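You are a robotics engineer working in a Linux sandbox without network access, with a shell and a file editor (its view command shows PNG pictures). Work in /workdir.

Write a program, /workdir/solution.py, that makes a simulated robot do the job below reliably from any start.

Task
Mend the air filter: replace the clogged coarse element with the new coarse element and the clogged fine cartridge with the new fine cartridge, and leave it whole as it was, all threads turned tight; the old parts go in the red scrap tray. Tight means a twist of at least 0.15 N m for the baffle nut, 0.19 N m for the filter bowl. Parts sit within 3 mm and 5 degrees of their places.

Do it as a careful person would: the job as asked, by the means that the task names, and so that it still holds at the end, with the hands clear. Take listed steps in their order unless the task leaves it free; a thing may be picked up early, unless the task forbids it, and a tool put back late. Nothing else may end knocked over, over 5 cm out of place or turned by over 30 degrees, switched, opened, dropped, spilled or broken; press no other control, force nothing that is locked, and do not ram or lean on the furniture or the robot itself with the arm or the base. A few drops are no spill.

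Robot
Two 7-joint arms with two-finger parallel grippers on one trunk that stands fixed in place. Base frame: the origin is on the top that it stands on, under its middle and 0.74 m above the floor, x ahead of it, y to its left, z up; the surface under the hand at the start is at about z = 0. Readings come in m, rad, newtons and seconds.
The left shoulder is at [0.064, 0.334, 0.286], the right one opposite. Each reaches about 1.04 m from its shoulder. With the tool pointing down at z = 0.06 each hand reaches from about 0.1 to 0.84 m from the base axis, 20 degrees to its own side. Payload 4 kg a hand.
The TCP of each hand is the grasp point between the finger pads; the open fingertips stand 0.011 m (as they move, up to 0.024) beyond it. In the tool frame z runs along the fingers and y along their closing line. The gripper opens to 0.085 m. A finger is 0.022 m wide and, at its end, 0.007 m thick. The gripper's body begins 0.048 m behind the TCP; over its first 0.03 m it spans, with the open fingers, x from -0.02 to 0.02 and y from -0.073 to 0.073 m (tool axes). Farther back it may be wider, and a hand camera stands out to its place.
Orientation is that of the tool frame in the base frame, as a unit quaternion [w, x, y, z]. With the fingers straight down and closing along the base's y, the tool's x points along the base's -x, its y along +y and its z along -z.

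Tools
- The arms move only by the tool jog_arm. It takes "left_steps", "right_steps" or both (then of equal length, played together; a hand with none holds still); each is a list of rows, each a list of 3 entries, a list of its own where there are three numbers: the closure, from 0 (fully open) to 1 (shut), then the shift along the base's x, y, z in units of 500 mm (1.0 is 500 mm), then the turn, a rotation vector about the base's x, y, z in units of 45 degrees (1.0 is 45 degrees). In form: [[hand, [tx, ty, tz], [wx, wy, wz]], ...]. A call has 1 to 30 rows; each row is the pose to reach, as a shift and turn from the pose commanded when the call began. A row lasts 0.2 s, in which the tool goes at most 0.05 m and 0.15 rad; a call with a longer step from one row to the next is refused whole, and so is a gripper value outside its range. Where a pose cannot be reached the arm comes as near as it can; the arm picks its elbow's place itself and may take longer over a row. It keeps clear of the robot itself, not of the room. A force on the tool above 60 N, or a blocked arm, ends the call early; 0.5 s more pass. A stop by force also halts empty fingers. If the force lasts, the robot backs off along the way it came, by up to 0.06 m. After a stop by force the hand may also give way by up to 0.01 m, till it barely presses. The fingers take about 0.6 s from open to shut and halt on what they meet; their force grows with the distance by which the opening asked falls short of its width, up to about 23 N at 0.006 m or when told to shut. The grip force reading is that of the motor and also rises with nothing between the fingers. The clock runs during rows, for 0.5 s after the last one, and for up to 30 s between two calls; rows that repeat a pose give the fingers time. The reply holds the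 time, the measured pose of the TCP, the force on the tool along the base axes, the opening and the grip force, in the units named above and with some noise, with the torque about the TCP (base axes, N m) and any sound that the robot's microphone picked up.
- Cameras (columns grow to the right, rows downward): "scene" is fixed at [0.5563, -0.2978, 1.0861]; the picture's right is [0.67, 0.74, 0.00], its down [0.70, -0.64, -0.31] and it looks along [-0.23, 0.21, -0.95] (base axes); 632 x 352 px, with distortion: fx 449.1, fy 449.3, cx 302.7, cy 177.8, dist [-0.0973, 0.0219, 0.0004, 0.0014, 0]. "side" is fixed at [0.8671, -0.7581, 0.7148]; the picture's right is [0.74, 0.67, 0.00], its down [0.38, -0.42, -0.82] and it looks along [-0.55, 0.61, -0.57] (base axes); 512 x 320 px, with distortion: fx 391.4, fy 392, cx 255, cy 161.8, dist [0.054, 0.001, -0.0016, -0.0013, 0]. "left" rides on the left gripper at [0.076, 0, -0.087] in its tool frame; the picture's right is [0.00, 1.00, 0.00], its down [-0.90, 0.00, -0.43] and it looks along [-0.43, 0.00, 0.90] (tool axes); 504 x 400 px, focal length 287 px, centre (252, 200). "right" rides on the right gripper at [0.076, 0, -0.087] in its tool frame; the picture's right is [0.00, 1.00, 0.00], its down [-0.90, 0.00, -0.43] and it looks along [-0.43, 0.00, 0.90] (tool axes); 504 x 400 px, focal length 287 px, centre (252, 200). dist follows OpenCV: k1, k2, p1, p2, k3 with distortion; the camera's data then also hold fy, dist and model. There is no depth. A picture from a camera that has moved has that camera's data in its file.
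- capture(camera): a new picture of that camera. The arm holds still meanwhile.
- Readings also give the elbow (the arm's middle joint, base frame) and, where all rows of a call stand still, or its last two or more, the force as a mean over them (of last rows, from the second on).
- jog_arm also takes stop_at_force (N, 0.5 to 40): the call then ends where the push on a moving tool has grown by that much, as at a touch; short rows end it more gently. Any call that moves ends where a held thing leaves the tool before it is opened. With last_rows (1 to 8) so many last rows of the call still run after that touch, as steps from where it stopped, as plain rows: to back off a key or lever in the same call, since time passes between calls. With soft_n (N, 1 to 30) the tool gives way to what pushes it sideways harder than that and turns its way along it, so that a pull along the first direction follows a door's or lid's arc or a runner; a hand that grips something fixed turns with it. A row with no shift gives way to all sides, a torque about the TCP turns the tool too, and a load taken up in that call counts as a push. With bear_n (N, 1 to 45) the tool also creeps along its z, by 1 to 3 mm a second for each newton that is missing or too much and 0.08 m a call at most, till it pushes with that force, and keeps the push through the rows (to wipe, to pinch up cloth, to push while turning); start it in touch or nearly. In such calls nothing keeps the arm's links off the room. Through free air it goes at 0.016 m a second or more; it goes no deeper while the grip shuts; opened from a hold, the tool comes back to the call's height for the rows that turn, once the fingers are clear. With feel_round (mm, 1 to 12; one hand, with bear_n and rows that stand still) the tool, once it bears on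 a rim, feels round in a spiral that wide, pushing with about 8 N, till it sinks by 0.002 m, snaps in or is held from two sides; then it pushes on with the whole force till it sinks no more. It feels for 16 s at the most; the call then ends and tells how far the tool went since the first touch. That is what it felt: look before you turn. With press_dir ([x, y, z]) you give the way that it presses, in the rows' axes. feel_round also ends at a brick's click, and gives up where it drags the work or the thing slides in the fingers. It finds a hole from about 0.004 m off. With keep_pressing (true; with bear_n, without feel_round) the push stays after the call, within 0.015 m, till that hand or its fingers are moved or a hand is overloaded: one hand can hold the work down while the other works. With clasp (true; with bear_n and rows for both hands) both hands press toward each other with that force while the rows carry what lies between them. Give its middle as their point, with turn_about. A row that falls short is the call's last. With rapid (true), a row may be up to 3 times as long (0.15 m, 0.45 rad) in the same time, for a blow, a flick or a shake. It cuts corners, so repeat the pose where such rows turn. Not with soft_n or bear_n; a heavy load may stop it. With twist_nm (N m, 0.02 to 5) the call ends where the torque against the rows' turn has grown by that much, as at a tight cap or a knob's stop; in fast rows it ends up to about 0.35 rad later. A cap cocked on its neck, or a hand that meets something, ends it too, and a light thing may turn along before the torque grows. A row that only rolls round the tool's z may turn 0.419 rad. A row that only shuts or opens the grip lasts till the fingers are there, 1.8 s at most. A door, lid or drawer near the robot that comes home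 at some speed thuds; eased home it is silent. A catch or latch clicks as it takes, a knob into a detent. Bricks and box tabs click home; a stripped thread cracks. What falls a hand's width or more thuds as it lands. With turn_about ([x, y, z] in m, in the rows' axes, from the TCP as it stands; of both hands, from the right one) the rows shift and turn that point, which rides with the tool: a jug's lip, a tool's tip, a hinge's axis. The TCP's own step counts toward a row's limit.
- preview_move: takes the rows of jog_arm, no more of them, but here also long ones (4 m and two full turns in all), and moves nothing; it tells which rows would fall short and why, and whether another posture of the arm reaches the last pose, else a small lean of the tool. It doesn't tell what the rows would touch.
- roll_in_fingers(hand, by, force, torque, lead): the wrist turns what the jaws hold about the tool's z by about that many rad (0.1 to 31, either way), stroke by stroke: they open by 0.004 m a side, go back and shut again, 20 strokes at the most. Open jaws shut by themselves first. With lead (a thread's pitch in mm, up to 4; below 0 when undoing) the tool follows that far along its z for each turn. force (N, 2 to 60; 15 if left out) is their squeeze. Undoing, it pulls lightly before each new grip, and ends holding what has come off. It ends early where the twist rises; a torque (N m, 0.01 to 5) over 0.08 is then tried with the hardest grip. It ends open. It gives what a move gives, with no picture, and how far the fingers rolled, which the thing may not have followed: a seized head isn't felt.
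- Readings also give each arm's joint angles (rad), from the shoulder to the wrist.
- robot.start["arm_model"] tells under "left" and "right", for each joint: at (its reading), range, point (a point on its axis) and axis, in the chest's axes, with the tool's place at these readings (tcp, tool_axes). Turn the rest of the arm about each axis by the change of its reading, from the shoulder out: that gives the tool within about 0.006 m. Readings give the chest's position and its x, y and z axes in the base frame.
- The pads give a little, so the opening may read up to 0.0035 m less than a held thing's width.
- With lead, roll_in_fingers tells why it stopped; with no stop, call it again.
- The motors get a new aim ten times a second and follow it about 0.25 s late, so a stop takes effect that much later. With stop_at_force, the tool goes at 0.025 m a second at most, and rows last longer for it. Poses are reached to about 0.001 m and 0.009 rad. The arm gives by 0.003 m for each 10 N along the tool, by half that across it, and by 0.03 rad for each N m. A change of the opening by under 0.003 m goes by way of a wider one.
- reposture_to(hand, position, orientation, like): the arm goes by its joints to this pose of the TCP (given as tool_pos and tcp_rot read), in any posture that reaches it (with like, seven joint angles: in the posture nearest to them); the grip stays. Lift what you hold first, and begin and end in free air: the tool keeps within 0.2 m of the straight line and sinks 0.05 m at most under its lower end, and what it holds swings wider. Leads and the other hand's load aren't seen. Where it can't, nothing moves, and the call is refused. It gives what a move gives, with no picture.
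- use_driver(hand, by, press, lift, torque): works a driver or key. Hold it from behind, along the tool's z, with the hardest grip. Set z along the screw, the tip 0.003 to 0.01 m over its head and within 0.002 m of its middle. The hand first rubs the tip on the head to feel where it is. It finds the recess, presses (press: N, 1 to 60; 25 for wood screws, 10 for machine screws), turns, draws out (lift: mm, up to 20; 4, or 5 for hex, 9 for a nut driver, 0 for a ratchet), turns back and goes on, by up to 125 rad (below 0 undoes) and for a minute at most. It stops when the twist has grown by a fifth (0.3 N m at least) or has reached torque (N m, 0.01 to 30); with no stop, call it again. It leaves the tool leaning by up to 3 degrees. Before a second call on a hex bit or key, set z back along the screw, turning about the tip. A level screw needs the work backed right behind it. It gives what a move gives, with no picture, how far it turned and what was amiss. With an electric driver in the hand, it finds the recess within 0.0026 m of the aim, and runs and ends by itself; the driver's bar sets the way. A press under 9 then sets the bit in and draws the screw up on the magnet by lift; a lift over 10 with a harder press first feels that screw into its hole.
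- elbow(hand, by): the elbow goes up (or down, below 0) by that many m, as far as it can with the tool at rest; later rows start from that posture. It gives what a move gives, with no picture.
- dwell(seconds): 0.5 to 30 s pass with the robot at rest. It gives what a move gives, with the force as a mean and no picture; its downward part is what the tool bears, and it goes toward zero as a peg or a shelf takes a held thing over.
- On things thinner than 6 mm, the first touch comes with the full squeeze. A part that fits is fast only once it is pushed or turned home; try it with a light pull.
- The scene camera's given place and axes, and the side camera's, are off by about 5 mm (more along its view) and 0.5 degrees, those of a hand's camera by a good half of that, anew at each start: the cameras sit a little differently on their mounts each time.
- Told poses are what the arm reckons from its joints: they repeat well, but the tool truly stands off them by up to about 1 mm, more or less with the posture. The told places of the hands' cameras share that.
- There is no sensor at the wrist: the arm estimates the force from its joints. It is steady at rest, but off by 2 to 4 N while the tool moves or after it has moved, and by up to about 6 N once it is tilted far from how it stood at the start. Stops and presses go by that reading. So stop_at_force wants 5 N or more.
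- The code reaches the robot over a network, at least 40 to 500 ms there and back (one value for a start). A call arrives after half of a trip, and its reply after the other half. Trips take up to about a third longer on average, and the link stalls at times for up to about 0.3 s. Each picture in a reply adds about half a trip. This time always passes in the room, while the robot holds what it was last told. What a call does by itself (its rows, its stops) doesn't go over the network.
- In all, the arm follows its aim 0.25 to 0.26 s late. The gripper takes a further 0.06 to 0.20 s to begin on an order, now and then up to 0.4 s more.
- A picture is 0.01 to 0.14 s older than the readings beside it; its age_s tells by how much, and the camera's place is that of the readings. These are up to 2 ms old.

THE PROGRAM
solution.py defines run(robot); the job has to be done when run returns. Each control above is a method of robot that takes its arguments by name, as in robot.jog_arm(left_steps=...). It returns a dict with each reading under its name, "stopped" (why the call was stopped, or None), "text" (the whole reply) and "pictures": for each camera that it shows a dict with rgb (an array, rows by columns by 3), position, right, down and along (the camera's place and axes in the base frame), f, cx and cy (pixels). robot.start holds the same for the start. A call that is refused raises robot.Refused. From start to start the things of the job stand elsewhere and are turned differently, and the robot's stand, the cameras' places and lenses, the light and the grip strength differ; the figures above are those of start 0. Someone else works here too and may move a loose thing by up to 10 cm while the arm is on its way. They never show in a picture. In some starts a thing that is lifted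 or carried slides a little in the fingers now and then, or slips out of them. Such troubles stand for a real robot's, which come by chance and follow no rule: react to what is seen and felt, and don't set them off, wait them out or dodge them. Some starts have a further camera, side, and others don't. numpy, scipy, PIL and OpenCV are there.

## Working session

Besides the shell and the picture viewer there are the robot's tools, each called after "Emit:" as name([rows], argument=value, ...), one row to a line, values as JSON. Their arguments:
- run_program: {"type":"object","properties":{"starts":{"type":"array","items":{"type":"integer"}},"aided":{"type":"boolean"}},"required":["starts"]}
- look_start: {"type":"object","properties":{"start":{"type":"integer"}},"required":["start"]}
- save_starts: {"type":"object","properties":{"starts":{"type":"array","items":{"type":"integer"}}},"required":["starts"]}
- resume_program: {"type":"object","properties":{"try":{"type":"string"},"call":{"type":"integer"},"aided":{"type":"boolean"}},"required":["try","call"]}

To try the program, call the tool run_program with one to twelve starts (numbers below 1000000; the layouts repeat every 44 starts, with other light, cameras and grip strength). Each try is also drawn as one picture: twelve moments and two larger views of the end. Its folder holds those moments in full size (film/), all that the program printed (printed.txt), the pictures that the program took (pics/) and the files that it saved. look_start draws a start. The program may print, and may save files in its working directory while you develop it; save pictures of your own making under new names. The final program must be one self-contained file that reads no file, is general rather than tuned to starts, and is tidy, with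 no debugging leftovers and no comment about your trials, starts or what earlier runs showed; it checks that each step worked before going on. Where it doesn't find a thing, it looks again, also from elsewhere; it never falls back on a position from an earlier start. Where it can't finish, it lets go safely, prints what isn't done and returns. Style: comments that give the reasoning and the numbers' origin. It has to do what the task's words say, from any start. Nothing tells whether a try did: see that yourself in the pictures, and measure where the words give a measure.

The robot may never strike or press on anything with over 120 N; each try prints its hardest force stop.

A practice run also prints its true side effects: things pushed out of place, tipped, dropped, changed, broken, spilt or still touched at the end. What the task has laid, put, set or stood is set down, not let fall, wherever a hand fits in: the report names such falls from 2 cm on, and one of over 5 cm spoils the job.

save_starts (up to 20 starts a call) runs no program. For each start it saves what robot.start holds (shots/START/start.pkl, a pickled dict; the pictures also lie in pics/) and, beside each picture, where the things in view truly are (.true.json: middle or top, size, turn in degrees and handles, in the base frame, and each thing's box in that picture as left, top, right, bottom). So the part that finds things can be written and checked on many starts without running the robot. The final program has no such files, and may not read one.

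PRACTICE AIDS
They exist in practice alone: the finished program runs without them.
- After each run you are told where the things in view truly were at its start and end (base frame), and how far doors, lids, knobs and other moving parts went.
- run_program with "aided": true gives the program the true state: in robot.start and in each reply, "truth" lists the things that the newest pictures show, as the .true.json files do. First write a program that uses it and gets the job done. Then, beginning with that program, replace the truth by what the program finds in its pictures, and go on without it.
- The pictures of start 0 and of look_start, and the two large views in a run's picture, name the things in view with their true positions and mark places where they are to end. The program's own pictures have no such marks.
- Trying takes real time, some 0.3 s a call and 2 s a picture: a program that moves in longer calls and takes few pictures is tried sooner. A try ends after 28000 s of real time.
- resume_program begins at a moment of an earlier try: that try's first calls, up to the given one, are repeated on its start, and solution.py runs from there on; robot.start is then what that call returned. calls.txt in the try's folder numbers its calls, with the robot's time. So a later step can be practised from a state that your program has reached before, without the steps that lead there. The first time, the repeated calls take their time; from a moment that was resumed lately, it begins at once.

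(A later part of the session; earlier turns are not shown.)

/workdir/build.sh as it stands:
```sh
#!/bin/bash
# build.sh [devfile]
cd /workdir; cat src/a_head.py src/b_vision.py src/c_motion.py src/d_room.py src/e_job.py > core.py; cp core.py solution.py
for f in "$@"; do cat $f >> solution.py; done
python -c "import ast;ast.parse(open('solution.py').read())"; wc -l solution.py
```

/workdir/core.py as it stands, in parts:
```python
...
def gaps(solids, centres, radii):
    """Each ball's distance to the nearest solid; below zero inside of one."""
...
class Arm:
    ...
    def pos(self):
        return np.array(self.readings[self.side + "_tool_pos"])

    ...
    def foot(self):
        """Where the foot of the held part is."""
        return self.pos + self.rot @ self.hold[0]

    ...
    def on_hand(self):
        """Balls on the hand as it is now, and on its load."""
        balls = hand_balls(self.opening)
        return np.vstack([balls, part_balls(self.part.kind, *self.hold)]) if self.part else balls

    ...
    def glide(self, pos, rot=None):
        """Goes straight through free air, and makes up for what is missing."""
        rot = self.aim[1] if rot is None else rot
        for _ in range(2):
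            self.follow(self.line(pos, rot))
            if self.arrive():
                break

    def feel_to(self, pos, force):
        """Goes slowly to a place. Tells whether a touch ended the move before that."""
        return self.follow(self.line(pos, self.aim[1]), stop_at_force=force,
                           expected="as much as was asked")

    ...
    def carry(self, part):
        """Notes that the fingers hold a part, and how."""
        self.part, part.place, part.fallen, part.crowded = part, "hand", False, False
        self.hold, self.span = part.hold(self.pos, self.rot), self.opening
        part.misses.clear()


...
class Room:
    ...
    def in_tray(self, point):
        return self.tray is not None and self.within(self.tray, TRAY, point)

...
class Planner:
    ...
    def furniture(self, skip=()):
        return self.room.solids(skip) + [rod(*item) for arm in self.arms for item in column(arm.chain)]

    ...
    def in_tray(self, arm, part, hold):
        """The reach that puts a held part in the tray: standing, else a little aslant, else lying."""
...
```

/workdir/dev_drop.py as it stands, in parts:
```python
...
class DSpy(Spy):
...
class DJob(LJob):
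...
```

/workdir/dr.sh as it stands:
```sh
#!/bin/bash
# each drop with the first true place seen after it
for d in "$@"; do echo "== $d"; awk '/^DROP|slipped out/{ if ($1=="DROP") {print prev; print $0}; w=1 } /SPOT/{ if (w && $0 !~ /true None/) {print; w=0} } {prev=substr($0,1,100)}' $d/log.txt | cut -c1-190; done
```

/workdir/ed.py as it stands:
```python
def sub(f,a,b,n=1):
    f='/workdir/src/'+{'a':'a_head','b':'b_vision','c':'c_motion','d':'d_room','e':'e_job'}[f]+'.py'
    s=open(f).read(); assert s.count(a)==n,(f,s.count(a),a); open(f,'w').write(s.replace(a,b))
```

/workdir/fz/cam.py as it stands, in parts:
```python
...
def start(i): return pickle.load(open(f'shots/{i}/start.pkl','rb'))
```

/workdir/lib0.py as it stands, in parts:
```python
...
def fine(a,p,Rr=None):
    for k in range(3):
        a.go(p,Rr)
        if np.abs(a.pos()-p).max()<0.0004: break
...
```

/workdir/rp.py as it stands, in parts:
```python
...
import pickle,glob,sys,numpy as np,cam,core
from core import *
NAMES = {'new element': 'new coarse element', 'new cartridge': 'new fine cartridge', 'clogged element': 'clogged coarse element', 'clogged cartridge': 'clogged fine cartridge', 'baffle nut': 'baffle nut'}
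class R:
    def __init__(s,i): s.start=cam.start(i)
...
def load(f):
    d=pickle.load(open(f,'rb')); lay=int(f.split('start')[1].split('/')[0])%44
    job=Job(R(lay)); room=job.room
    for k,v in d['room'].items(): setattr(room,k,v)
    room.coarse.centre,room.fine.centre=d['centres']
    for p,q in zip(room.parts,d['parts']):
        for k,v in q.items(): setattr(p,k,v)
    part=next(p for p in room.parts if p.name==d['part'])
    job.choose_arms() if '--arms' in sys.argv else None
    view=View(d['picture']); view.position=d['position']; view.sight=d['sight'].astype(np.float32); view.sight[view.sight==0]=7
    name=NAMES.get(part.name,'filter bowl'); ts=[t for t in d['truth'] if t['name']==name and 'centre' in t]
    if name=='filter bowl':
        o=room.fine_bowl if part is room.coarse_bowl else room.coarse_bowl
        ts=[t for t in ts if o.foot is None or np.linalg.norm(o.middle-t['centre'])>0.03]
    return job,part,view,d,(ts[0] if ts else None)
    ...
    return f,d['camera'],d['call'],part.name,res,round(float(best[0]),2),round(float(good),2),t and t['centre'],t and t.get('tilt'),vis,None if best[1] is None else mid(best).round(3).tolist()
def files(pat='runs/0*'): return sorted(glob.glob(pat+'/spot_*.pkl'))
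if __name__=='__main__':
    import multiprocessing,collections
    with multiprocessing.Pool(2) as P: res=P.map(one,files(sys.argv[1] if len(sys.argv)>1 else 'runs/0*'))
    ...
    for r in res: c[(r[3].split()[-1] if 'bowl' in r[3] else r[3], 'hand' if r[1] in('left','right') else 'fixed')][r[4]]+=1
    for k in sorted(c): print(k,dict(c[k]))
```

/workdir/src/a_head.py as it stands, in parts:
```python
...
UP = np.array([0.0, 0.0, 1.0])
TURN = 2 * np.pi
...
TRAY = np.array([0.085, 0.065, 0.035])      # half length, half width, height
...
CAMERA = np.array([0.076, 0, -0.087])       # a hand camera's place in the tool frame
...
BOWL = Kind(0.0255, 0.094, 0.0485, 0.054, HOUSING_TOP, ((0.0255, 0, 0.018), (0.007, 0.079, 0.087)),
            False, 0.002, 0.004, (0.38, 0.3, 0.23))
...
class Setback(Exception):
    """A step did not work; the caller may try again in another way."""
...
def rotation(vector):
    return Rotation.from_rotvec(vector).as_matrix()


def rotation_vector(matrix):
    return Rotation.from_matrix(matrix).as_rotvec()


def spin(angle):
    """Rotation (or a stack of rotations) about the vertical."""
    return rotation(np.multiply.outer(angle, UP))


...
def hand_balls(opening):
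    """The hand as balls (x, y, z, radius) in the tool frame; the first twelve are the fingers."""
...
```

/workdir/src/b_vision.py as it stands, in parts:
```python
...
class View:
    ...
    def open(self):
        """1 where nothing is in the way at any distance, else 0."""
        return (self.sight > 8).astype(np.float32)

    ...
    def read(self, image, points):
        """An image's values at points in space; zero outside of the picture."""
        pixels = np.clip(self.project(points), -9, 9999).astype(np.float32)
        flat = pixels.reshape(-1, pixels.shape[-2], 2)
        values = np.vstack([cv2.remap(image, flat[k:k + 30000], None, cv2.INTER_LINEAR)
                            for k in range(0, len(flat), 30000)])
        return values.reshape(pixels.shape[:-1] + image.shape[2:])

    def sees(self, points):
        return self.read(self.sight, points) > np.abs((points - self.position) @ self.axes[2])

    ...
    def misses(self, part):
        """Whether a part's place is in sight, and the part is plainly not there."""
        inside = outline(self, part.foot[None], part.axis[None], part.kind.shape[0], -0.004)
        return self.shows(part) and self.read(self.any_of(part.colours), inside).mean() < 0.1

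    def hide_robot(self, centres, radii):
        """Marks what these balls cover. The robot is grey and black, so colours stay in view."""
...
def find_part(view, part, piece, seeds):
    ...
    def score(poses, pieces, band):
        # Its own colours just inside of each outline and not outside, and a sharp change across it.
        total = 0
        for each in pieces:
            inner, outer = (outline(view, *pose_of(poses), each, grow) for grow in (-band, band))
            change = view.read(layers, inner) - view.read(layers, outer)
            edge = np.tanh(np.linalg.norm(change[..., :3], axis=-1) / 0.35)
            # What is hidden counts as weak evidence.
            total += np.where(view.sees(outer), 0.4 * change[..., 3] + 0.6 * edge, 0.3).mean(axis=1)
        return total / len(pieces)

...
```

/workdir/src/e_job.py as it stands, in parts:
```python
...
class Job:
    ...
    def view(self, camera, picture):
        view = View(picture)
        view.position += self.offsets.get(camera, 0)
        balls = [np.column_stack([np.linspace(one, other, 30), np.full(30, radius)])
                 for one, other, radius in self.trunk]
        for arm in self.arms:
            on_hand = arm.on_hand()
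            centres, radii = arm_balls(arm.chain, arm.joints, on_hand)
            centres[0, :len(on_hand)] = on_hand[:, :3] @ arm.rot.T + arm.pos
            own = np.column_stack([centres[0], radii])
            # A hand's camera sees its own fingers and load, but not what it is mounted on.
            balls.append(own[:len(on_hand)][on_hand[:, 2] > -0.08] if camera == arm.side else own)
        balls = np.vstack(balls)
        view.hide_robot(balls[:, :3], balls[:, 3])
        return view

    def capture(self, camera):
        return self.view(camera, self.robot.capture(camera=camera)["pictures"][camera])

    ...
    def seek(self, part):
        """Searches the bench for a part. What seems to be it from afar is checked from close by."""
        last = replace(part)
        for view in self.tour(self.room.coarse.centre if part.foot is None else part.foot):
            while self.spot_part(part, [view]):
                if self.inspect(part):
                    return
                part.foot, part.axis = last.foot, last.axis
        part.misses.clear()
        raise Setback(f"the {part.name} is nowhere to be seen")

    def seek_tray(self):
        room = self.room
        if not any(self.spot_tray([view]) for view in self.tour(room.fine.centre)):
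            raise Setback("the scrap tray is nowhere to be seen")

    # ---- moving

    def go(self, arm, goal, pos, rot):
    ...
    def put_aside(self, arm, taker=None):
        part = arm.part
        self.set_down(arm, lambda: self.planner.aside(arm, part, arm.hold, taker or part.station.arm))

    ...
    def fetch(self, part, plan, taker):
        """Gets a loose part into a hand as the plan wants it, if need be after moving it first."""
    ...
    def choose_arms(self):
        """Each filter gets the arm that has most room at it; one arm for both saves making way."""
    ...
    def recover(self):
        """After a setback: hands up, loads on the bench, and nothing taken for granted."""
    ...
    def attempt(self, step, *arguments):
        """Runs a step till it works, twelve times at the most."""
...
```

View /workdir/v/m.png

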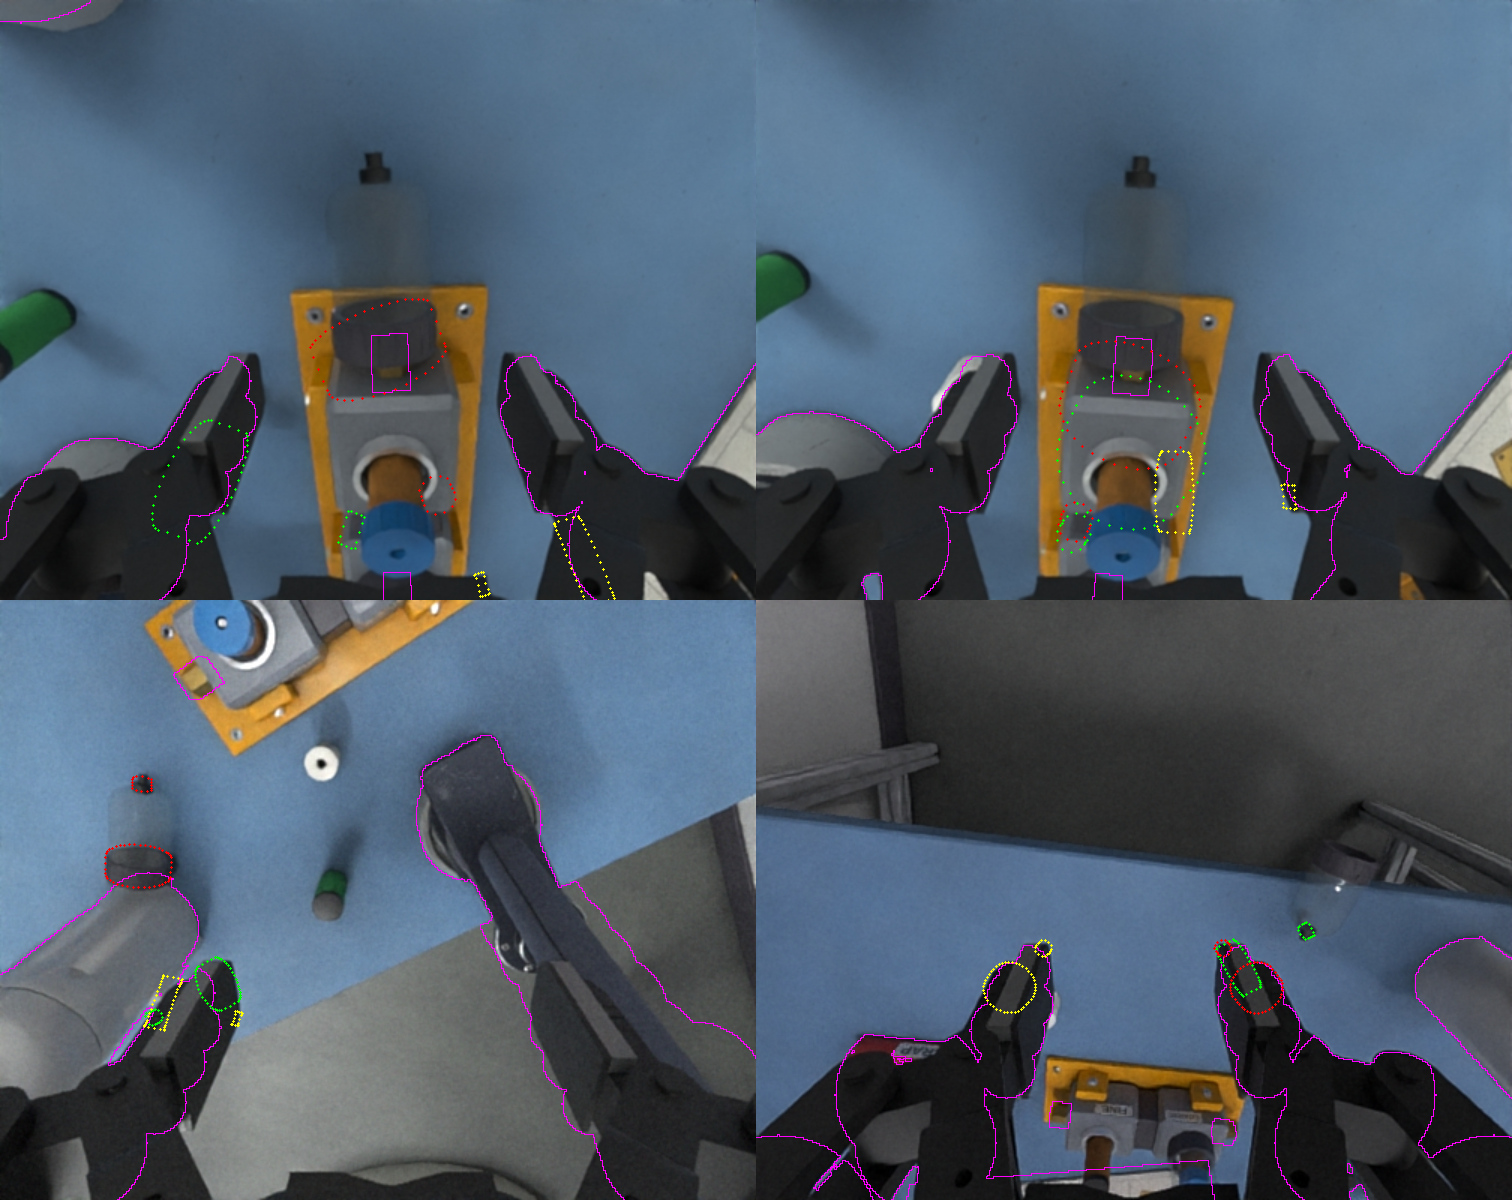

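```bash
cd /workdir && python - <<'EOF'
from ed import sub
sub('e','''            # A hand's camera sees its own fingers and load, but not what it is mounted on.
            balls.append(own[:len(on_hand)][on_hand[:, 2] > -0.08] if camera == arm.side else own)
''','''            # A hand's camera sees its load and fingers, corners and all, but not what it is on.
            if camera == arm.side:
                own = own[:len(on_hand)][on_hand[:, 2] > -0.08] * (1, 1, 1, 1.55)
            balls.append(own)
''')
s=open('rp.py').read()
s=s.replace("""    name=NAMES.get(part.name,'filter bowl'); ts=""","""    part.misses.clear()
    if d['camera'] in('left','right'):
        import re
        op=0.085
        for l in open(os.path.dirname(f)+'/log.txt'):
            m=re.match(r' *(\\d+) .* %s(:\\w+)? p\\(.* o(0\\.\\d+)'%d['camera'][0],l)
            if m and int(m.group(1))<=d['call']: op=float(m.group(3))
        rot=view.axes.T@np.array([[0,1,0],[-0.9,0,-0.43],[-0.43,0,0.9]])/1; rot=rotation(rotation_vector(rot)); pos=view.position-rot@CAMERA
        b=hand_balls(op); b=b[b[:,2]>-0.08]; old=view.sight; view.sight=np.full_like(old,9); view.hide_robot(b[:,:3]@rot.T+pos,b[:,3]*1.55); view.sight=np.minimum(old,view.sight)
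    name=NAMES.get(part.name,'filter bowl'); ts=""")
open('rp.py','w').write(s)
EOF
./build.sh; python t_one.py 2210/072 2210/165 2210/028 2211/043
```

```text
2187 solution.py
2210/072 near 0.0 misses 0 ([0.196, 0.184, 0.028], 101) time 0.0 0.8 22
  0.71 [0.197 0.187 0.033] [-0.03  0.98 -0.2 ] [0.29 0.65 1.   0.85 0.95 1.  ]
  0.64 [0.196 0.185 0.023] [-0.03  0.98 -0.2 ] [0.64 0.76 1.   0.86 0.96 1.  ]
  0.52 [0.146 0.08  0.08 ] [ 0.95 -0.23  0.2 ] [0.2  0.4  0.3  0.5  0.74 1.  ]
2210/165 near 0.0 misses 0 ([0.196, 0.184, 0.028], 101) time 0.0 0.7 27
  0.73 [0.196 0.187 0.033] [-0.02  0.98 -0.2 ] [0.39 0.68 1.   0.79 0.96 1.  ]
  0.60 [0.196 0.184 0.023] [-0.03  0.98 -0.2 ] [0.63 0.75 1.   0.83 0.97 1.  ]
  0.50 [0.186 0.103 0.095] [-0.22 -0.95 -0.2 ] [0.19 0.65 1.   0.41 0.8  0.81]
2210/028 near 0.0 misses 0 ([0.137, 0.256, 0.025], 92) time 0.0 1.1 40
  0.82 [0.139 0.248 0.026] [ 0.71 -0.71  0.  ] [0.57 0.94 1.   0.78 0.99 1.  ]
  0.81 [0.139 0.248 0.026] [ 0.71 -0.71  0.  ] [0.58 0.93 1.   0.78 0.99 1.  ]
  0.48 [-0.034  0.304  0.018] [ 0.62 -0.76  0.2 ] [0.28 0.67 0.34 0.51 0.82 0.56]
2211/043 near 0.0 misses 0 ([0.243, -0.411, 0.024], 90) time 0.0 0.8 44
  0.70 [ 0.28  -0.357  0.033] [-0.82 -0.54 -0.2 ] [0.31 0.82 0.43 0.87 0.98 1.  ]
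  0.46 [ 0.452 -0.163  0.08 ] [-0.07  0.98  0.2 ] [-0.15  0.91  1.    0.58  0.57  1.  ]
  0.38 [ 0.186 -0.448  0.026] [-0.96  0.27  0.  ] [0.12 0.73 1.   0.27 0.81 1.  ]
```

View /workdir/v/m.png

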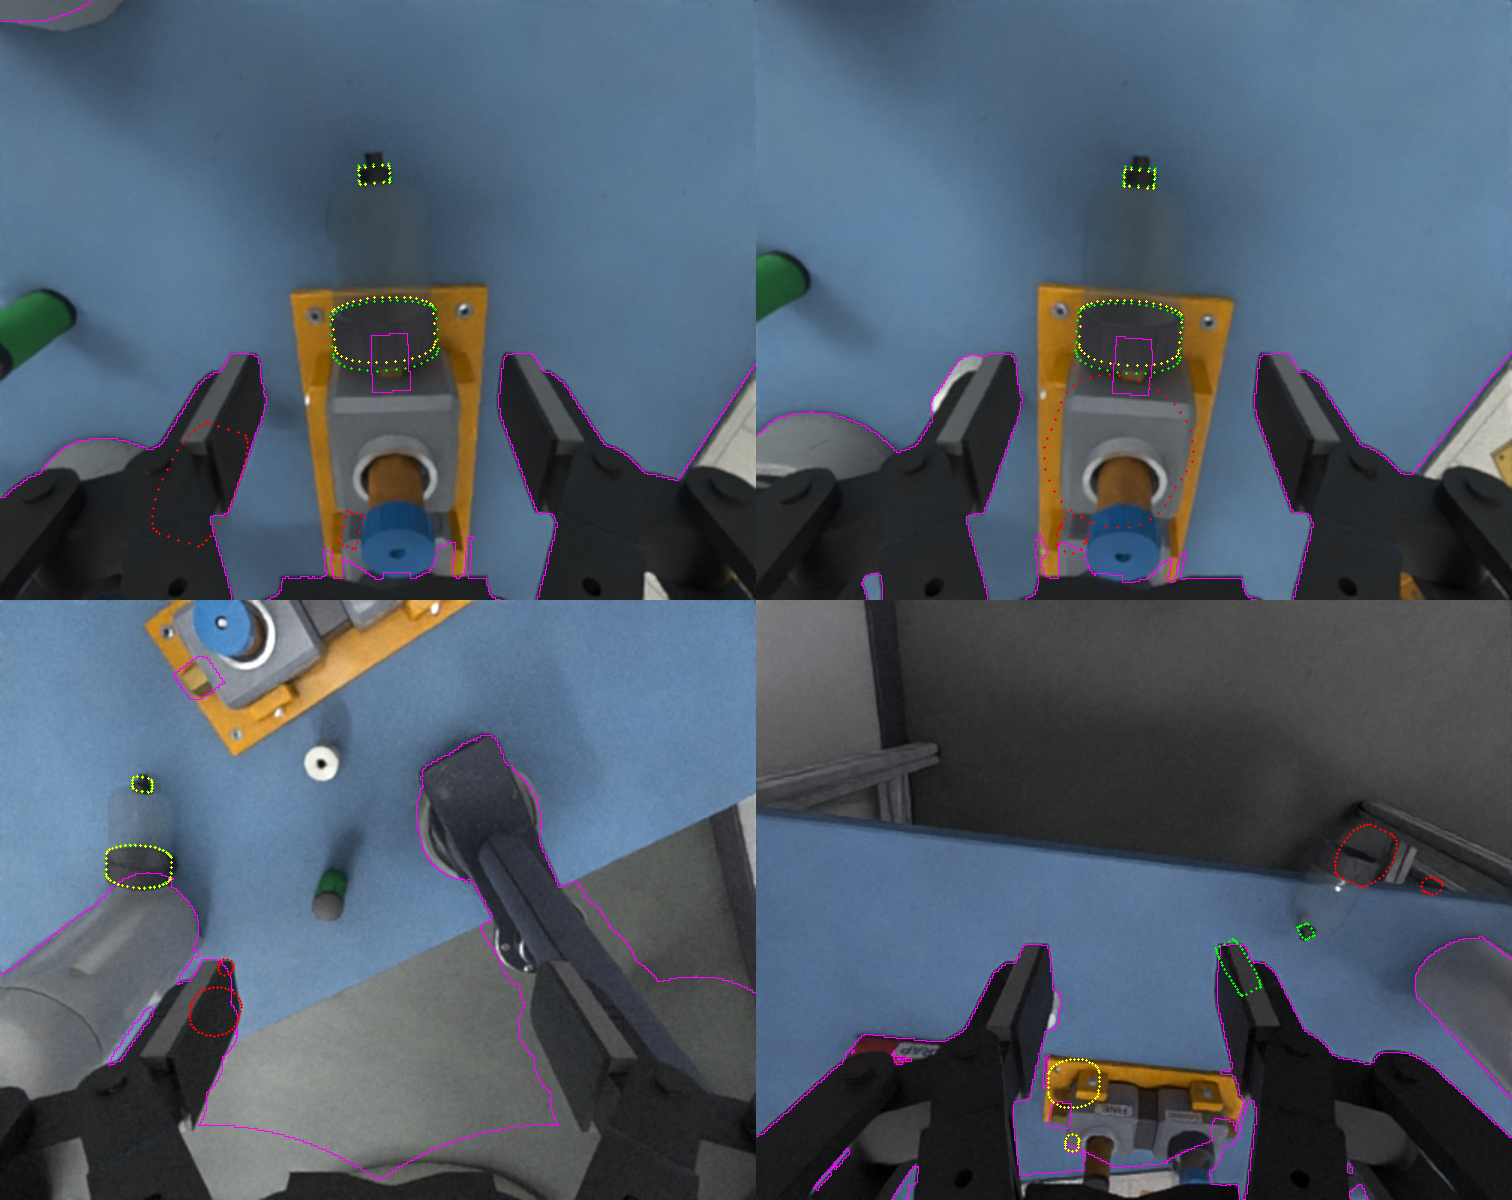

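```bash
cd /workdir && python - <<'EOF'
from ed import sub
sub('b','''            # What is hidden counts as weak evidence.
            total += np.where(view.sees(outer), 0.4 * change[..., 3] + 0.6 * edge, 0.3).mean(axis=1)
''','''            shown = view.sees(inner) & view.sees(outer)     # what is hidden is weak evidence
            total += np.where(shown, 0.4 * change[..., 3] + 0.6 * edge, 0.3).mean(axis=1)
''')
s=open('rp.py').read()
s=s.replace("def files(pat='runs/0*'): return sorted(glob.glob(pat+'/spot_*.pkl'))","""def files(pat='runs/0*'):
    fs=sorted(glob.glob(pat+'/spot_*.pkl'))
    return [f for f in fs if int(f[-7:-4])<30 or int(f[-7:-4])%3==0]""")
s=s.replace("    for k in sorted(c): print(k,dict(c[k]))","""    for k in sorted(c): print(k,dict(c[k]))
    for cam in ('hand','fixed'):
        r=[x for x in res if (x[1] in('left','right'))==(cam=='hand')]
        for k in ('TP','FP','FN'):
            if any(x[4]==k for x in r): print(cam,k,'best',np.percentile([x[5] for x in r if x[4]==k],(5,25,50,75,95)).round(2),'good',np.percentile([x[6] for x in r if x[4]==k],(5,25,50,75,95)).round(2))""")
s=s.replace("from core import *\n","from core import *\ncv2.setNumThreads(1)\n",1)
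open('rp.py','w').write(s)
EOF
./build.sh; time python rp.py 'runs/033*'; python rv.py FP hand; cp v/m.png v/m1.png; python rv.py FN hand; cp v/m.png v/m2.png;  python rv.py FP fixed
```

```text
2187 solution.py
('bowl', 'fixed') {'TP': 85, 'FP': 37, 'TN': 24}
('bowl', 'hand') {'TN': 97, 'TP': 118, 'FN': 9, 'FP': 7}
hand TP best [0.63 0.72 0.86 0.91 1.02] good [0.63 0.72 0.86 0.91 1.02]
hand FP best [0.61 0.62 0.62 0.64 0.7 ] good [-1.   -1.   -1.    0.21  0.26]
hand FN best [0.35 0.43 0.49 0.55 0.58] good [-1.   -1.   -1.   -1.    0.51]
fixed TP best [0.7  0.77 0.84 0.88 0.96] good [0.7  0.77 0.84 0.88 0.96]
fixed FP best [0.64 0.66 0.69 0.73 0.75] good [-1.   -1.   -1.    0.68  0.71]
7
9
37
real	3m36.493s
user	6m55.571s
sys	0m9.788s
```

View /workdir/v/m.png

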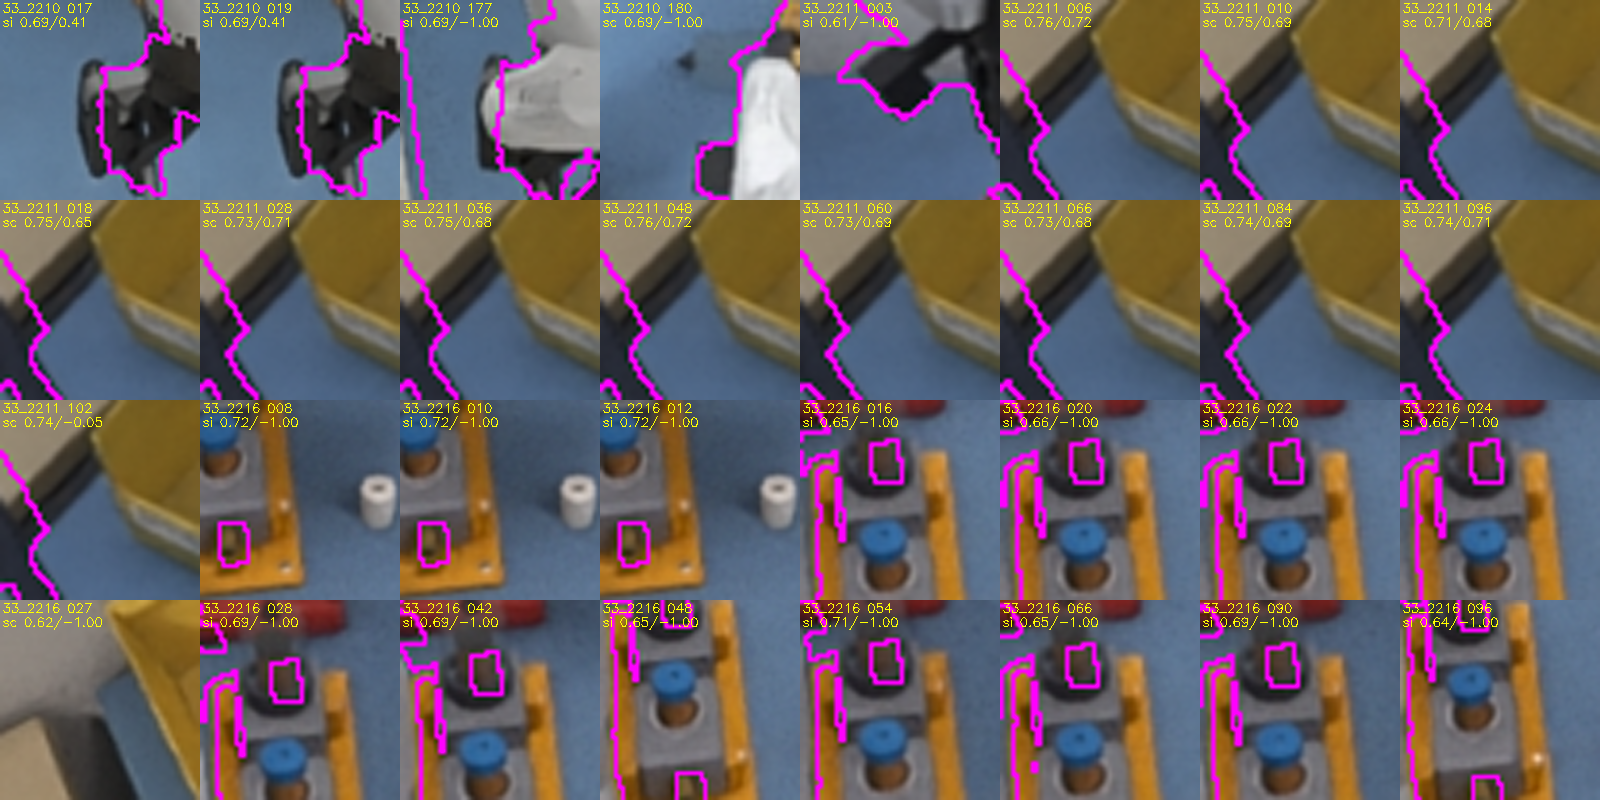

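```bash
cd /workdir && python -c "
import cv2,numpy as np
cv2.imwrite('v/m3.png',np.vstack([cv2.imread('v/m1.png'),cv2.imread('v/m2.png')]))"
```

```text
(no output)
```

View /workdir/v/m3.png

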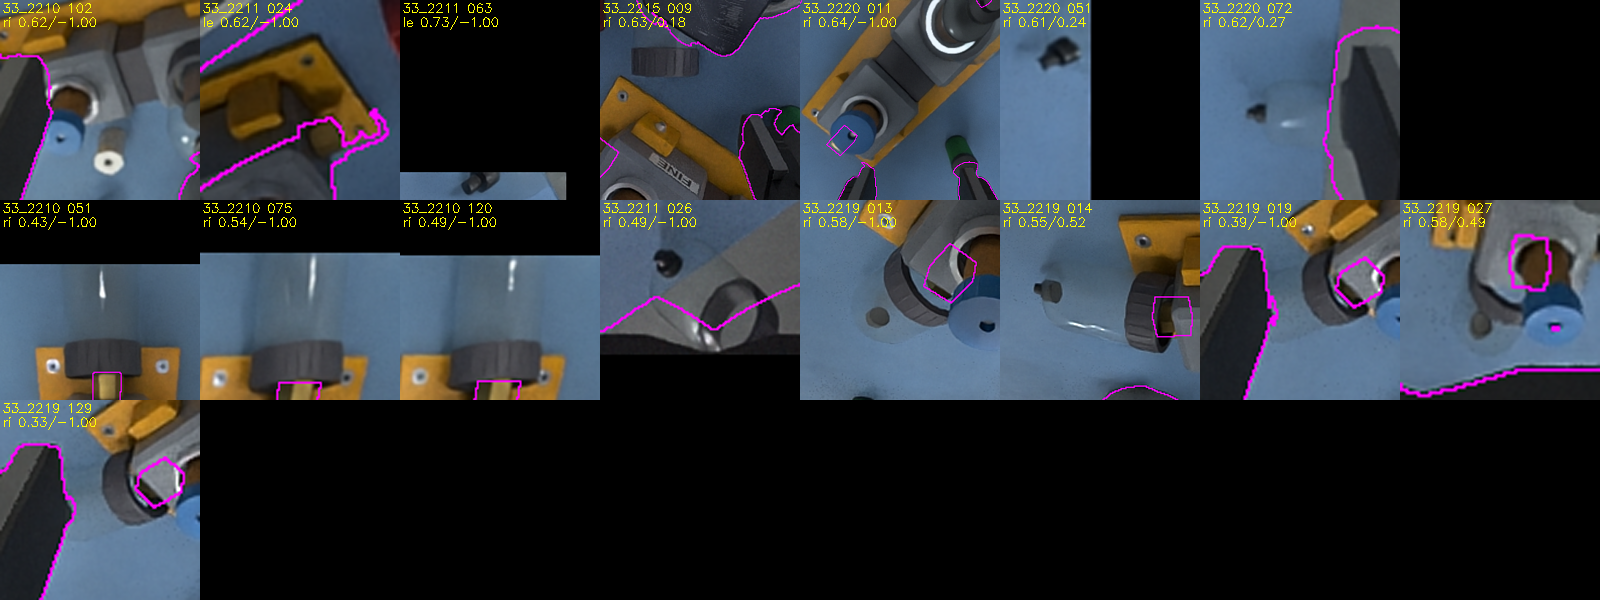

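```bash
cd /workdir && head -c 1500 dev_prev.py; echo ....; head -c 1200 dev_flip.py; ls runs | tail -12; for s in 2210 2211 2215 2219 2220 2224; do ./dr.sh runs/033*$s; done
```

```text
class PJob(Job):
    def run(s):
        s.survey(); arm = s.arms[1]; r = s.robot
        for name, p0, yaw, lean, d in (('front y-close', (0.17, 0, 0.03), np.pi, 0, (-0.14, 0, 0)), ('front cam away', (0.17, 0, 0.03), 0, 0, (-0.14, 0, 0)), ('front lean', (0.17, 0, 0.03), 0, 0.8, (-0.14, 0, 0)),
                                       ('side', (0.03, -0.16, 0.03), np.pi / 2, 0, (0, 0.13, 0)), ('side lean', (0.0, -0.16, 0.03), np.pi / 2, -0.5, (0, 0.13, 0)),
                                       ('column', (0.12, 0.16, 0.03), -np.pi / 2, 0.0, (-0.06, 0.14, 0)), ('column', (0.12, 0.16, 0.03), np.pi / 2, -0.7, (-0.06, 0.14, 0))):
            for arm in s.arms:
                p0 = np.array(p0); rot = hand_rotation(np.array([yaw]), lean); hi = at_height(p0, 0.2)
                post, cost = s.planner.rate(arm, hi, rot, 0.0, arm.on_hand(), ())
                if not np.isfinite(cost[0]): continue
                try: s.travel(Reach(arm, hi, rot[0], 0.0, arm.opening, post[0], 0))
                except Setback as e: print(name, arm.side, e); continue
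                arm.open(0.03)
                rows = [[arm.closure, ((p0 + k / 14 * np.array(d) - arm.aim[0]) / 0.5).tolist(), [0, 0, 0]] for k in range(15)]
                t = r.preview_move(**{arm.side + '_steps': rows})['text']
                pos = p0 + np.linspace(0, 1, 15)[:, None] * d; q = arm.chain.inverse(pos, rot[0], arm.joints)
                ok = np.isfinite(q).all(axis=1)
                print(name, arm.side, 'tool z',....


# ---- DEV flip
class FJob(LJob):
    def toss(s, arm):
        part = arm.part; rng = s.rng
        reach = s.planner.aside(arm, part, arm.hold, arm); s.travel(reach)
        pos = at_height(reach.pos, 0.13); arm.glide(pos)
        d = spin(rng.uniform(0, TURN))[:, 0] * 0.012; rot = arm.aim[1]
        for _ in range(6):
            tilted = rot @ rotation([0, rng.choice([-1, 1]) * rng.uniform(0.3, 0.8), 0])
            q = arm.chain.inverse(pos, tilted, arm.joints)
            if np.isfinite(q).all() and arm.chain.usable(q).all() and arm.clearance(q, arm.on_hand(), s.planner.solids(arm) + s.planner.other(arm).solids())[0][0] > 0.02:
                arm.glide(pos, tilted); break
        back, rot = rot, arm.aim[1]
        arm.part = None
        arm.send([(1.0 if k < 1 else 0.3, pos + k * d * 0.5, rot) for k in range(4)]); s.robot.dwell(seconds=3); arm.glide(at_height(pos, 0.2), back)
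        part.place = 'lost'; part.foot = at_height(pos, 0); part.fallen = True
    def tilt(s, part):
        t = s.robot.truth.get(NAMES.get(part.name)) or {}
        s.robot.log('TRUE', part.name, t); print('TRUE', part.name, t.get('centre'), t.get('tilt')); return t.get('tilt', 0)
    def flip(s,031_start2205
031_start2206
031_start2232
032_start34
033_start2210
033_start2211
033_start2215
033_start2216
033_start2218
033_start2219
033_start2220
033_start2224
== runs/033_start2210
 36  117.2 jog_arm<drive<go<travel r p(0.1993 0.0821 0.1972) y-1.57 tl0.003 o0.0000 F(0 0 0) T-0.03 
DROP coarse filter's bowl [0.199 0.082 0.197]
 47  144.0 jog_arm<drive<go<travel r p(0.2870 0.1643 0.1538) y-0.98 tl0.019 o0.0000 F(1 1 0) T0.02 q
DROP coarse filter's bowl [0.287 0.164 0.154]
   SPOT coarse filter's bowl right False False true ([0.137, 0.256, 0.025], 92) err False
144  362.9 jog_arm<drive<go<travel r p(0.2073 0.1469 0.1731) y-2.16 tl0.023 o0.0000 F(1 1 0) T0.01 q
DROP coarse filter's bowl [0.207 0.147 0.173]
   SPOT coarse filter's bowl right [0.197 0.226 0.026] [-0.44  0.9   0.  ] true ([0.197, 0.224, 0.025], 92) err [-0.  2.  0.]
191  461.0 jog_arm<drive<go<travel r p(0.2011 0.0925 0.1936) y-1.67 tl0.008 o0.0000 F(2 2 1) T0.11 q
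DROP coarse filter's bowl [0.201 0.092 0.194]
   SPOT coarse filter's bowl right False False true ([0.196, 0.184, 0.028], 101) err False
== runs/033_start2211
 40  131.1 jog_arm<drive<go<travel r p(0.4212 -0.1213 0.2122) y-0.92 tl0.006 o0.0000 F(2 -1 1) T-0.0
DROP fine filter's bowl [ 0.421 -0.121  0.212]
   SPOT fine filter's bowl right False False true ([0.243, -0.411, 0.024], 90) err False
== runs/033_start2215
 41  114.7 jog_arm<drive<go<travel r p(0.3606 -0.1204 0.1563) y-1.40 tl0.007 o0.0000 F(-0 -0 2) T-0.
DROP fine filter's bowl [ 0.361 -0.12   0.156]
   SPOT fine filter's bowl right [ 0.264 -0.073  0.026] [-1.    0.04  0.  ] true ([0.265, -0.072, 0.025], 92) err [-1. -1.  0.]
   SPOT fine filter's bowl left False False true ([0.075, -0.033, 0.025], 92) err False
123  295.0 jog_arm<drive<go<travel r p(0.2828 -0.0092 0.1867) y-1.30 tl0.026 o0.0000 F(-0 -1 0) T0.0
DROP fine filter's bowl [ 0.283 -0.009  0.187]
   SPOT fine filter's bowl right [0.338 0.076 0.026] [-0.96  0.28  0.  ] true ([0.344, 0.077, 0.025], 92) err [-6. -1.  0.]
164  388.9 jog_arm<drive<go<travel r p(0.2998 -0.0368 0.1710) y-2.38 tl0.017 o0.0000 F(-0 -0 2) T-0.
DROP fine filter's bowl [ 0.3   -0.037  0.171]
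   SPOT fine filter's bowl right False False true ([0.359, 0.094, 0.025], 92) err False
200  462.3 jog_arm<drive<go<travel r p(0.3533 -0.1051 0.1365) y-2.95 tl0.006 o0.0000 F(-1 -1 1) T-0.
DROP fine filter's bowl [ 0.353 -0.105  0.136]
   SPOT fine filter's bowl right [ 0.369 -0.13   0.047] [0. 0. 1.] true ([0.369, -0.133, 0.047], 0) err [0. 3. 0.]
215  493.6 jog_arm<drive<go<travel r p(0.3077 -0.0448 0.1642) y-1.09 tl0.034 o0.0000 F(1 -2 1) T-0.1
DROP fine filter's bowl [ 0.308 -0.045  0.164]
   SPOT fine filter's bowl right [ 0.36  -0.129  0.026] [ 0.43 -0.9   0.  ] true ([0.362, -0.13, 0.025], 92) err [-2.  1.  0.]
== runs/033_start2219
 38  102.6 jog_arm<drive<go<travel l p(0.2088 -0.0239 0.1708) y2.66 tl0.006 o0.0000 F(-1 0 -1) T-0.1
DROP coarse filter's bowl [ 0.209 -0.024  0.171]
   SPOT coarse filter's bowl left [ 0.214 -0.021  0.03 ] [0.19 0.98 0.  ] true ([0.209, -0.024, 0.028], 102) err [5. 3. 2.]
== runs/033_start2220
 37  114.6 jog_arm<drive<go<travel r p(0.4511 -0.2521 0.2062) y-3.04 tl0.004 o0.0000 F(1 0 1) T0.01 
DROP coarse filter's bowl [ 0.451 -0.252  0.206]
   SPOT coarse filter's bowl right [ 0.458 -0.261  0.047] [0. 0. 1.] true ([0.455, -0.261, 0.047], 0) err [ 3. -0.  0.]
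 73  190.4 jog_arm<drive<go<travel r p(0.4217 -0.2032 0.2160) y-2.54 tl0.003 o0.0000 F(0 -2 0) T0.05
DROP coarse filter's bowl [ 0.422 -0.203  0.216]
   SPOT coarse filter's bowl right False False true ([0.403, -0.393, 0.024], 90) err False
== runs/033_start2224
 39  119.7 jog_arm<drive<go<travel r p(0.2637 0.0362 0.1818) y-0.83 tl0.004 o0.0000 F(0 -2 0) T0.09 
DROP coarse filter's bowl [0.264 0.036 0.182]
   SPOT coarse filter's bowl right False False true ([0.294, -0.162, 0.025], 92) err False
```

```bash
cd /workdir && python - <<'EOF'
from ed import sub
sub('b','''        return total / len(pieces)

    def best''','''        return total / len(pieces) - 0.05 * np.abs(np.sin(2 * poses[:, 4]))     # few lie aslant

    def best''')
sub('b','''        # A lying part is found piece first and then swung round that. One end may rest on something.
''','''        # A lying part is found by the piece and then swung round it; its other end may be propped up.
''')
sub('b','''        slopes = (0, -0.2, 0.2) if kind is BOWL else (0,)
''','''        slopes = {0, 0.2 * np.sign(kind.height / 2 - anchor)}
''')
sub('b','''    # A bowl's plug is looked for where it is in a lying bowl; a standing one shows by its collar.
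    height = min(np.mean(piece[1:]), part.kind.radius * 2)
    height = height if height < 0.05 else part.kind.radius
''','''    height = min(np.mean(piece[1:]), part.kind.radius)      # the lower of standing and lying
''')
sub('d','''                cost[gaps(body, palm, balls[12:, 3]).min(axis=1) < 0.002] = np.inf
''','''                cost[gaps(body, palm, balls[12:, 3]).min(axis=1) < 0.002] = np.inf
                # With the tray's wall between a finger and the part, the tray would be lifted too.
                tips = balls[:4, :3] @ rot.transpose(0, 2, 1) + pos[:, None]
                beyond = self.room.in_tray(tips) != self.room.in_tray(part.middle)
                cost[(beyond & (tips[..., 2] < TRAY[2] + 0.006)).any(axis=1)] = np.inf
''')
sub('d','''    def placings(self, arm''','''    def unhooking(self, arm):
        """The level shift, if any, after which a load can be lifted without catching on anything."""
        balls = arm.on_hand()
        shifts = np.vstack([0 * UP, 0.03 * spin(np.arange(16) * TURN / 16)[:, :, 0]])
        way = np.linspace(0.002 * UP, shifts + 0.002 * UP, 4)
        way = np.vstack([way, np.linspace(way[-1], shifts + 0.06 * arm.way_out, 8)])
        room = gaps(self.furniture(), way[:, :, None] + balls[:, :3] @ arm.rot.T + arm.pos, balls[:, 3])
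        # Only what gets tighter than it is now counts, since the sizes are not exact.
        squeeze = np.maximum(np.minimum(room[0], 0) - room, 0).max(axis=(0, 2))
        return shifts[np.argmin(squeeze + 0.2 * np.linalg.norm(shifts, axis=1))]

    def placings(self, arm''')
sub('e','''        arm.carry(part)
        arm.glide(reach.pos + 0.06 * arm.way_out)
''','''        arm.carry(part)
        shift = self.planner.unhooking(arm)
        if shift.any():
            arm.feel_to(reach.pos + shift + 0.002 * UP, 15)
        arm.glide(reach.pos + shift + 0.06 * arm.way_out)
''')
EOF
cat > dev_res.py <<'EOF'


# ---- DEV resume from a saved spot state
import glob as _glob, os as _os
def run(robot):
    global HAZARD
    HAZARD = 0
    t0 = robot.start['t']; best = None
    cases = eval(open('/workdir/cases.txt').read())
    f = min(cases, key=lambda c: abs(c[1] - t0))[0]
    d = _pk.load(open('/workdir/runs/' + f, 'rb'))
    st = robot.start
    print([k for k in ('arm_model', 'chest axes', 'pictures') if k in st], list(st.get('pictures', {})))
    s0 = _pk.load(open('/workdir/shots/%d/start.pkl' % (int(f.split('start')[1].split('/')[0]) % 44), 'rb'))
    for k in s0:
        if k not in st: st[k] = s0[k]
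    spy = DSpy(robot); spy.prev = None; spy.rng = np.random.default_rng(0)
    def init(self, *a): _init(self, *a); spy.log('SETBACK', *a)
    Setback.__init__ = init
    job = spy.job = DJob(spy); room = job.room
    job.fixed = ['scene']
    try: robot.capture(camera='side'); job.fixed.append('side')
    except Exception: pass
    for k, v in d['room'].items(): setattr(room, k, v)
    room.coarse.centre, room.fine.centre = d['centres']; room.coarse.felt = room.fine.felt = True
    for p, q in zip(room.parts, d['parts']):
        for k, v in q.items(): setattr(p, k, v)
    part = next(p for p in room.parts if p.name == d['part']); part.place = 'lost'; part.misses.clear()
    job.choose_arms(); job.recover()
    def get(part): job.put_aside(job.fetch(part, job.planner.for_fitting, part.station.arm))
    ok = job.attempt(get, part); job.attempt(job.withdraw); print('OK' if ok else 'FAIL', round(spy.t - t0), part.foot.round(3))
EOF
python - <<'EOF'
import pickle,glob,re
for s,after in ((2210,191),(2211,40),(2215,164),(2219,38),(2220,73),(2224,39),(2215,41)):
    D=glob.glob('/workdir/runs/033*%d'%s)[0]
    for f in sorted(glob.glob(D+'/spot_*.pkl')):
        d=pickle.load(open(f,'rb'))
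        if d['call']>after: break
    l=[l for l in open(D+'/log.txt') if re.match(r' *%d '%d['call'],l)][0]
    print(f[14:],d['call'],l[:70].strip())
EOF
head -5 runs/033_start2210/calls.txt
```

```text
033_start2210/spot_040.pkl 195 195  466.9 capture<look<tour<seek capture {'camera': 'right'}
033_start2211/spot_001.pkl 43 43  135.2 capture<look<tour<seek capture {'camera': 'right'}
033_start2215/spot_014.pkl 168 168  395.3 capture<look<tour<seek capture {'camera': 'right'}
033_start2219/spot_001.pkl 42 42  108.6 capture<look<tour<seek capture {'camera': 'left'}
033_start2220/spot_004.pkl 76 76  194.9 capture<look<tour<seek capture {'camera': 'right'}
033_start2224/spot_001.pkl 43 43  125.2 capture<look<tour<seek capture {'camera': 'right'}
033_start2215/spot_001.pkl 45 45  121.4 capture<look<tour<seek capture {'camera': 'right'}
1 4.6 s jog_arm
2 9.9 s jog_arm
3 14.9 s jog_arm
4 16.7 s jog_arm
5 17.1 s capture
```

```bash
cd /workdir && cat > cases.txt <<'EOF'
[('033_start2210/spot_040.pkl',466.9),('033_start2211/spot_001.pkl',135.2),('033_start2215/spot_014.pkl',395.3),('033_start2219/spot_001.pkl',108.6),('033_start2220/spot_004.pkl',194.9),('033_start2224/spot_001.pkl',125.2)]
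EOF
./build.sh dev_log.py dev_drop.py dev_res.py
```

```text
2358 solution.py
```

Emit:
resume_program(try="033_start2219", call=42, aided=true)

```text
start 2219: the program ran to its end; ended at 298 s after 84 calls; force stops 0; side effects: none; picture: runs/034_start2219/film.png
truly, at the start (base frame, m): new coarse element middle [0.102, -0.23, 0.017], turned 138.0 degrees; new fine cartridge middle [0.158, 0.182, 0.028], turned 166.0 degrees; baffle nut middle [0.2, -0.118, 0.102], turned -90.0 degrees; filter bowl middle [0.2, -0.118, 0.109], turned -90.0 degrees; filter bowl middle [0.2, -0.222, 0.109], turned -90.0 degrees; clogged coarse element middle [0.2, -0.118, 0.079], turned -90.0 degrees; clogged fine cartridge middle [0.2, -0.222, 0.09], turned -90.0 degrees; red scrap tray top [0.205, -0.43, 0.004], turned -90.0 degrees; filter leaflet middle [0.476, -0.159, 0.133], turned -103.0 degrees; red scrap tray middle [0.205, -0.43, 0.018], turned -90.0 degrees
truly, at the end (base frame, m): new coarse element middle [0.102, -0.23, 0.017], turned 138.0 degrees; new fine cartridge middle [0.158, 0.182, 0.028], turned 166.0 degrees; baffle nut middle [0.2, -0.118, 0.102], turned -90.0 degrees; filter bowl middle [0.201, 0.056, 0.047], turned -53.0 degrees; filter bowl middle [0.2, -0.222, 0.109], turned -90.0 degrees; clogged coarse element middle [0.2, -0.118, 0.079], turned -90.0 degrees; clogged fine cartridge middle [0.2, -0.222, 0.09], turned -90.0 degrees; red scrap tray top [0.205, -0.43, 0.004], turned -90.0 degrees; filter leaflet middle [0.476, -0.159, 0.133], turned -103.0 degrees
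['arm_model', 'chest axes', 'pictures'] ['left']
OK 190 [0.2   0.059 0.   ]
```

Emit:
resume_program(try="033_start2224", call=43, aided=true)

```text
start 2224: the program ran to its end; ended at 246 s after 52 calls; force stops 0; side effects: fl scrap was pushed out of place; picture: runs/035_start2224/film.png
truly, at the start (base frame, m): new coarse element middle [0.183, 0.238, 0.017], turned 71.0 degrees; new fine cartridge middle [0.054, 0.128, 0.028], turned 41.0 degrees; baffle nut middle [0.2, 0.082, 0.102], turned -90.0 degrees; filter bowl middle [0.2, 0.082, 0.109], turned -90.0 degrees; filter bowl middle [0.2, -0.022, 0.109], turned -90.0 degrees; clogged coarse element middle [0.2, 0.082, 0.079], turned -90.0 degrees; clogged fine cartridge middle [0.2, -0.022, 0.09], turned -90.0 degrees; red scrap tray top [0.205, -0.23, 0.004], turned -90.0 degrees; filter leaflet middle [0.455, 0.067, 0.133], turned -69.0 degrees; red scrap tray middle [0.205, -0.23, 0.018], turned -90.0 degrees
truly, at the end (base frame, m): new coarse element middle [0.183, 0.238, 0.017], turned 71.0 degrees; new fine cartridge middle [0.054, 0.128, 0.028], turned 41.0 degrees; baffle nut middle [0.2, 0.082, 0.102], turned -90.0 degrees; filter bowl middle [0.02, -0.16, 0.047], turned 45.0 degrees; filter bowl middle [0.2, -0.022, 0.109], turned -90.0 degrees; clogged coarse element middle [0.2, 0.082, 0.079], turned -90.0 degrees; clogged fine cartridge middle [0.2, -0.022, 0.09], turned -90.0 degrees; red scrap tray top [0.189, -0.142, 0.037], turned -80.0 degrees; red scrap tray middle [0.19, -0.147, 0.049], turned -80.0 degrees
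['arm_model', 'chest axes', 'pictures'] ['right']
OK 120 [ 0.019 -0.16   0.   ]
```

Emit:
resume_program(try="033_start2211", call=43, aided=true)

```text
start 2211: the program ran to its end; ended at 242 s after 48 calls; force stops 0; side effects: none; picture: runs/036_start2211/film.png
truly, at the start (base frame, m): new coarse element middle [0.497, -0.24, 0.017], turned 164.0 degrees; new fine cartridge middle [0.111, -0.045, 0.028], turned -153.0 degrees; baffle nut middle [0.318, -0.1, 0.102], turned 0.0 degrees; filter bowl middle [0.318, -0.1, 0.109], turned 0.0 degrees; filter bowl middle [0.422, -0.1, 0.109], turned 0.0 degrees; clogged coarse element middle [0.318, -0.1, 0.079], turned 0.0 degrees; clogged fine cartridge middle [0.422, -0.1, 0.09], turned 0.0 degrees; red scrap tray top [0.63, -0.095, 0.004], turned 0.0 degrees; filter leaflet middle [0.442, 0.173, 0.133], turned 16.0 degrees; red scrap tray middle [0.63, -0.095, 0.018], turned 0.0 degrees
truly, at the end (base frame, m): new coarse element middle [0.497, -0.24, 0.017], turned 164.0 degrees; new fine cartridge middle [0.111, -0.045, 0.028], turned -153.0 degrees; baffle nut middle [0.318, -0.1, 0.102], turned 0.0 degrees; filter bowl middle [0.318, -0.1, 0.109], turned 0.0 degrees; filter bowl middle [0.36, -0.26, 0.047], turned -41.0 degrees; clogged coarse element middle [0.318, -0.1, 0.079], turned 0.0 degrees; clogged fine cartridge middle [0.422, -0.1, 0.09], turned 0.0 degrees; red scrap tray top [0.63, -0.095, 0.004], turned 0.0 degrees; filter leaflet middle [0.442, 0.173, 0.133], turned 16.0 degrees; red scrap tray middle [0.63, -0.095, 0.018], turned 0.0 degrees
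['arm_model', 'chest axes', 'pictures'] ['right']
OK 107 [ 0.36 -0.26  0.  ]
```

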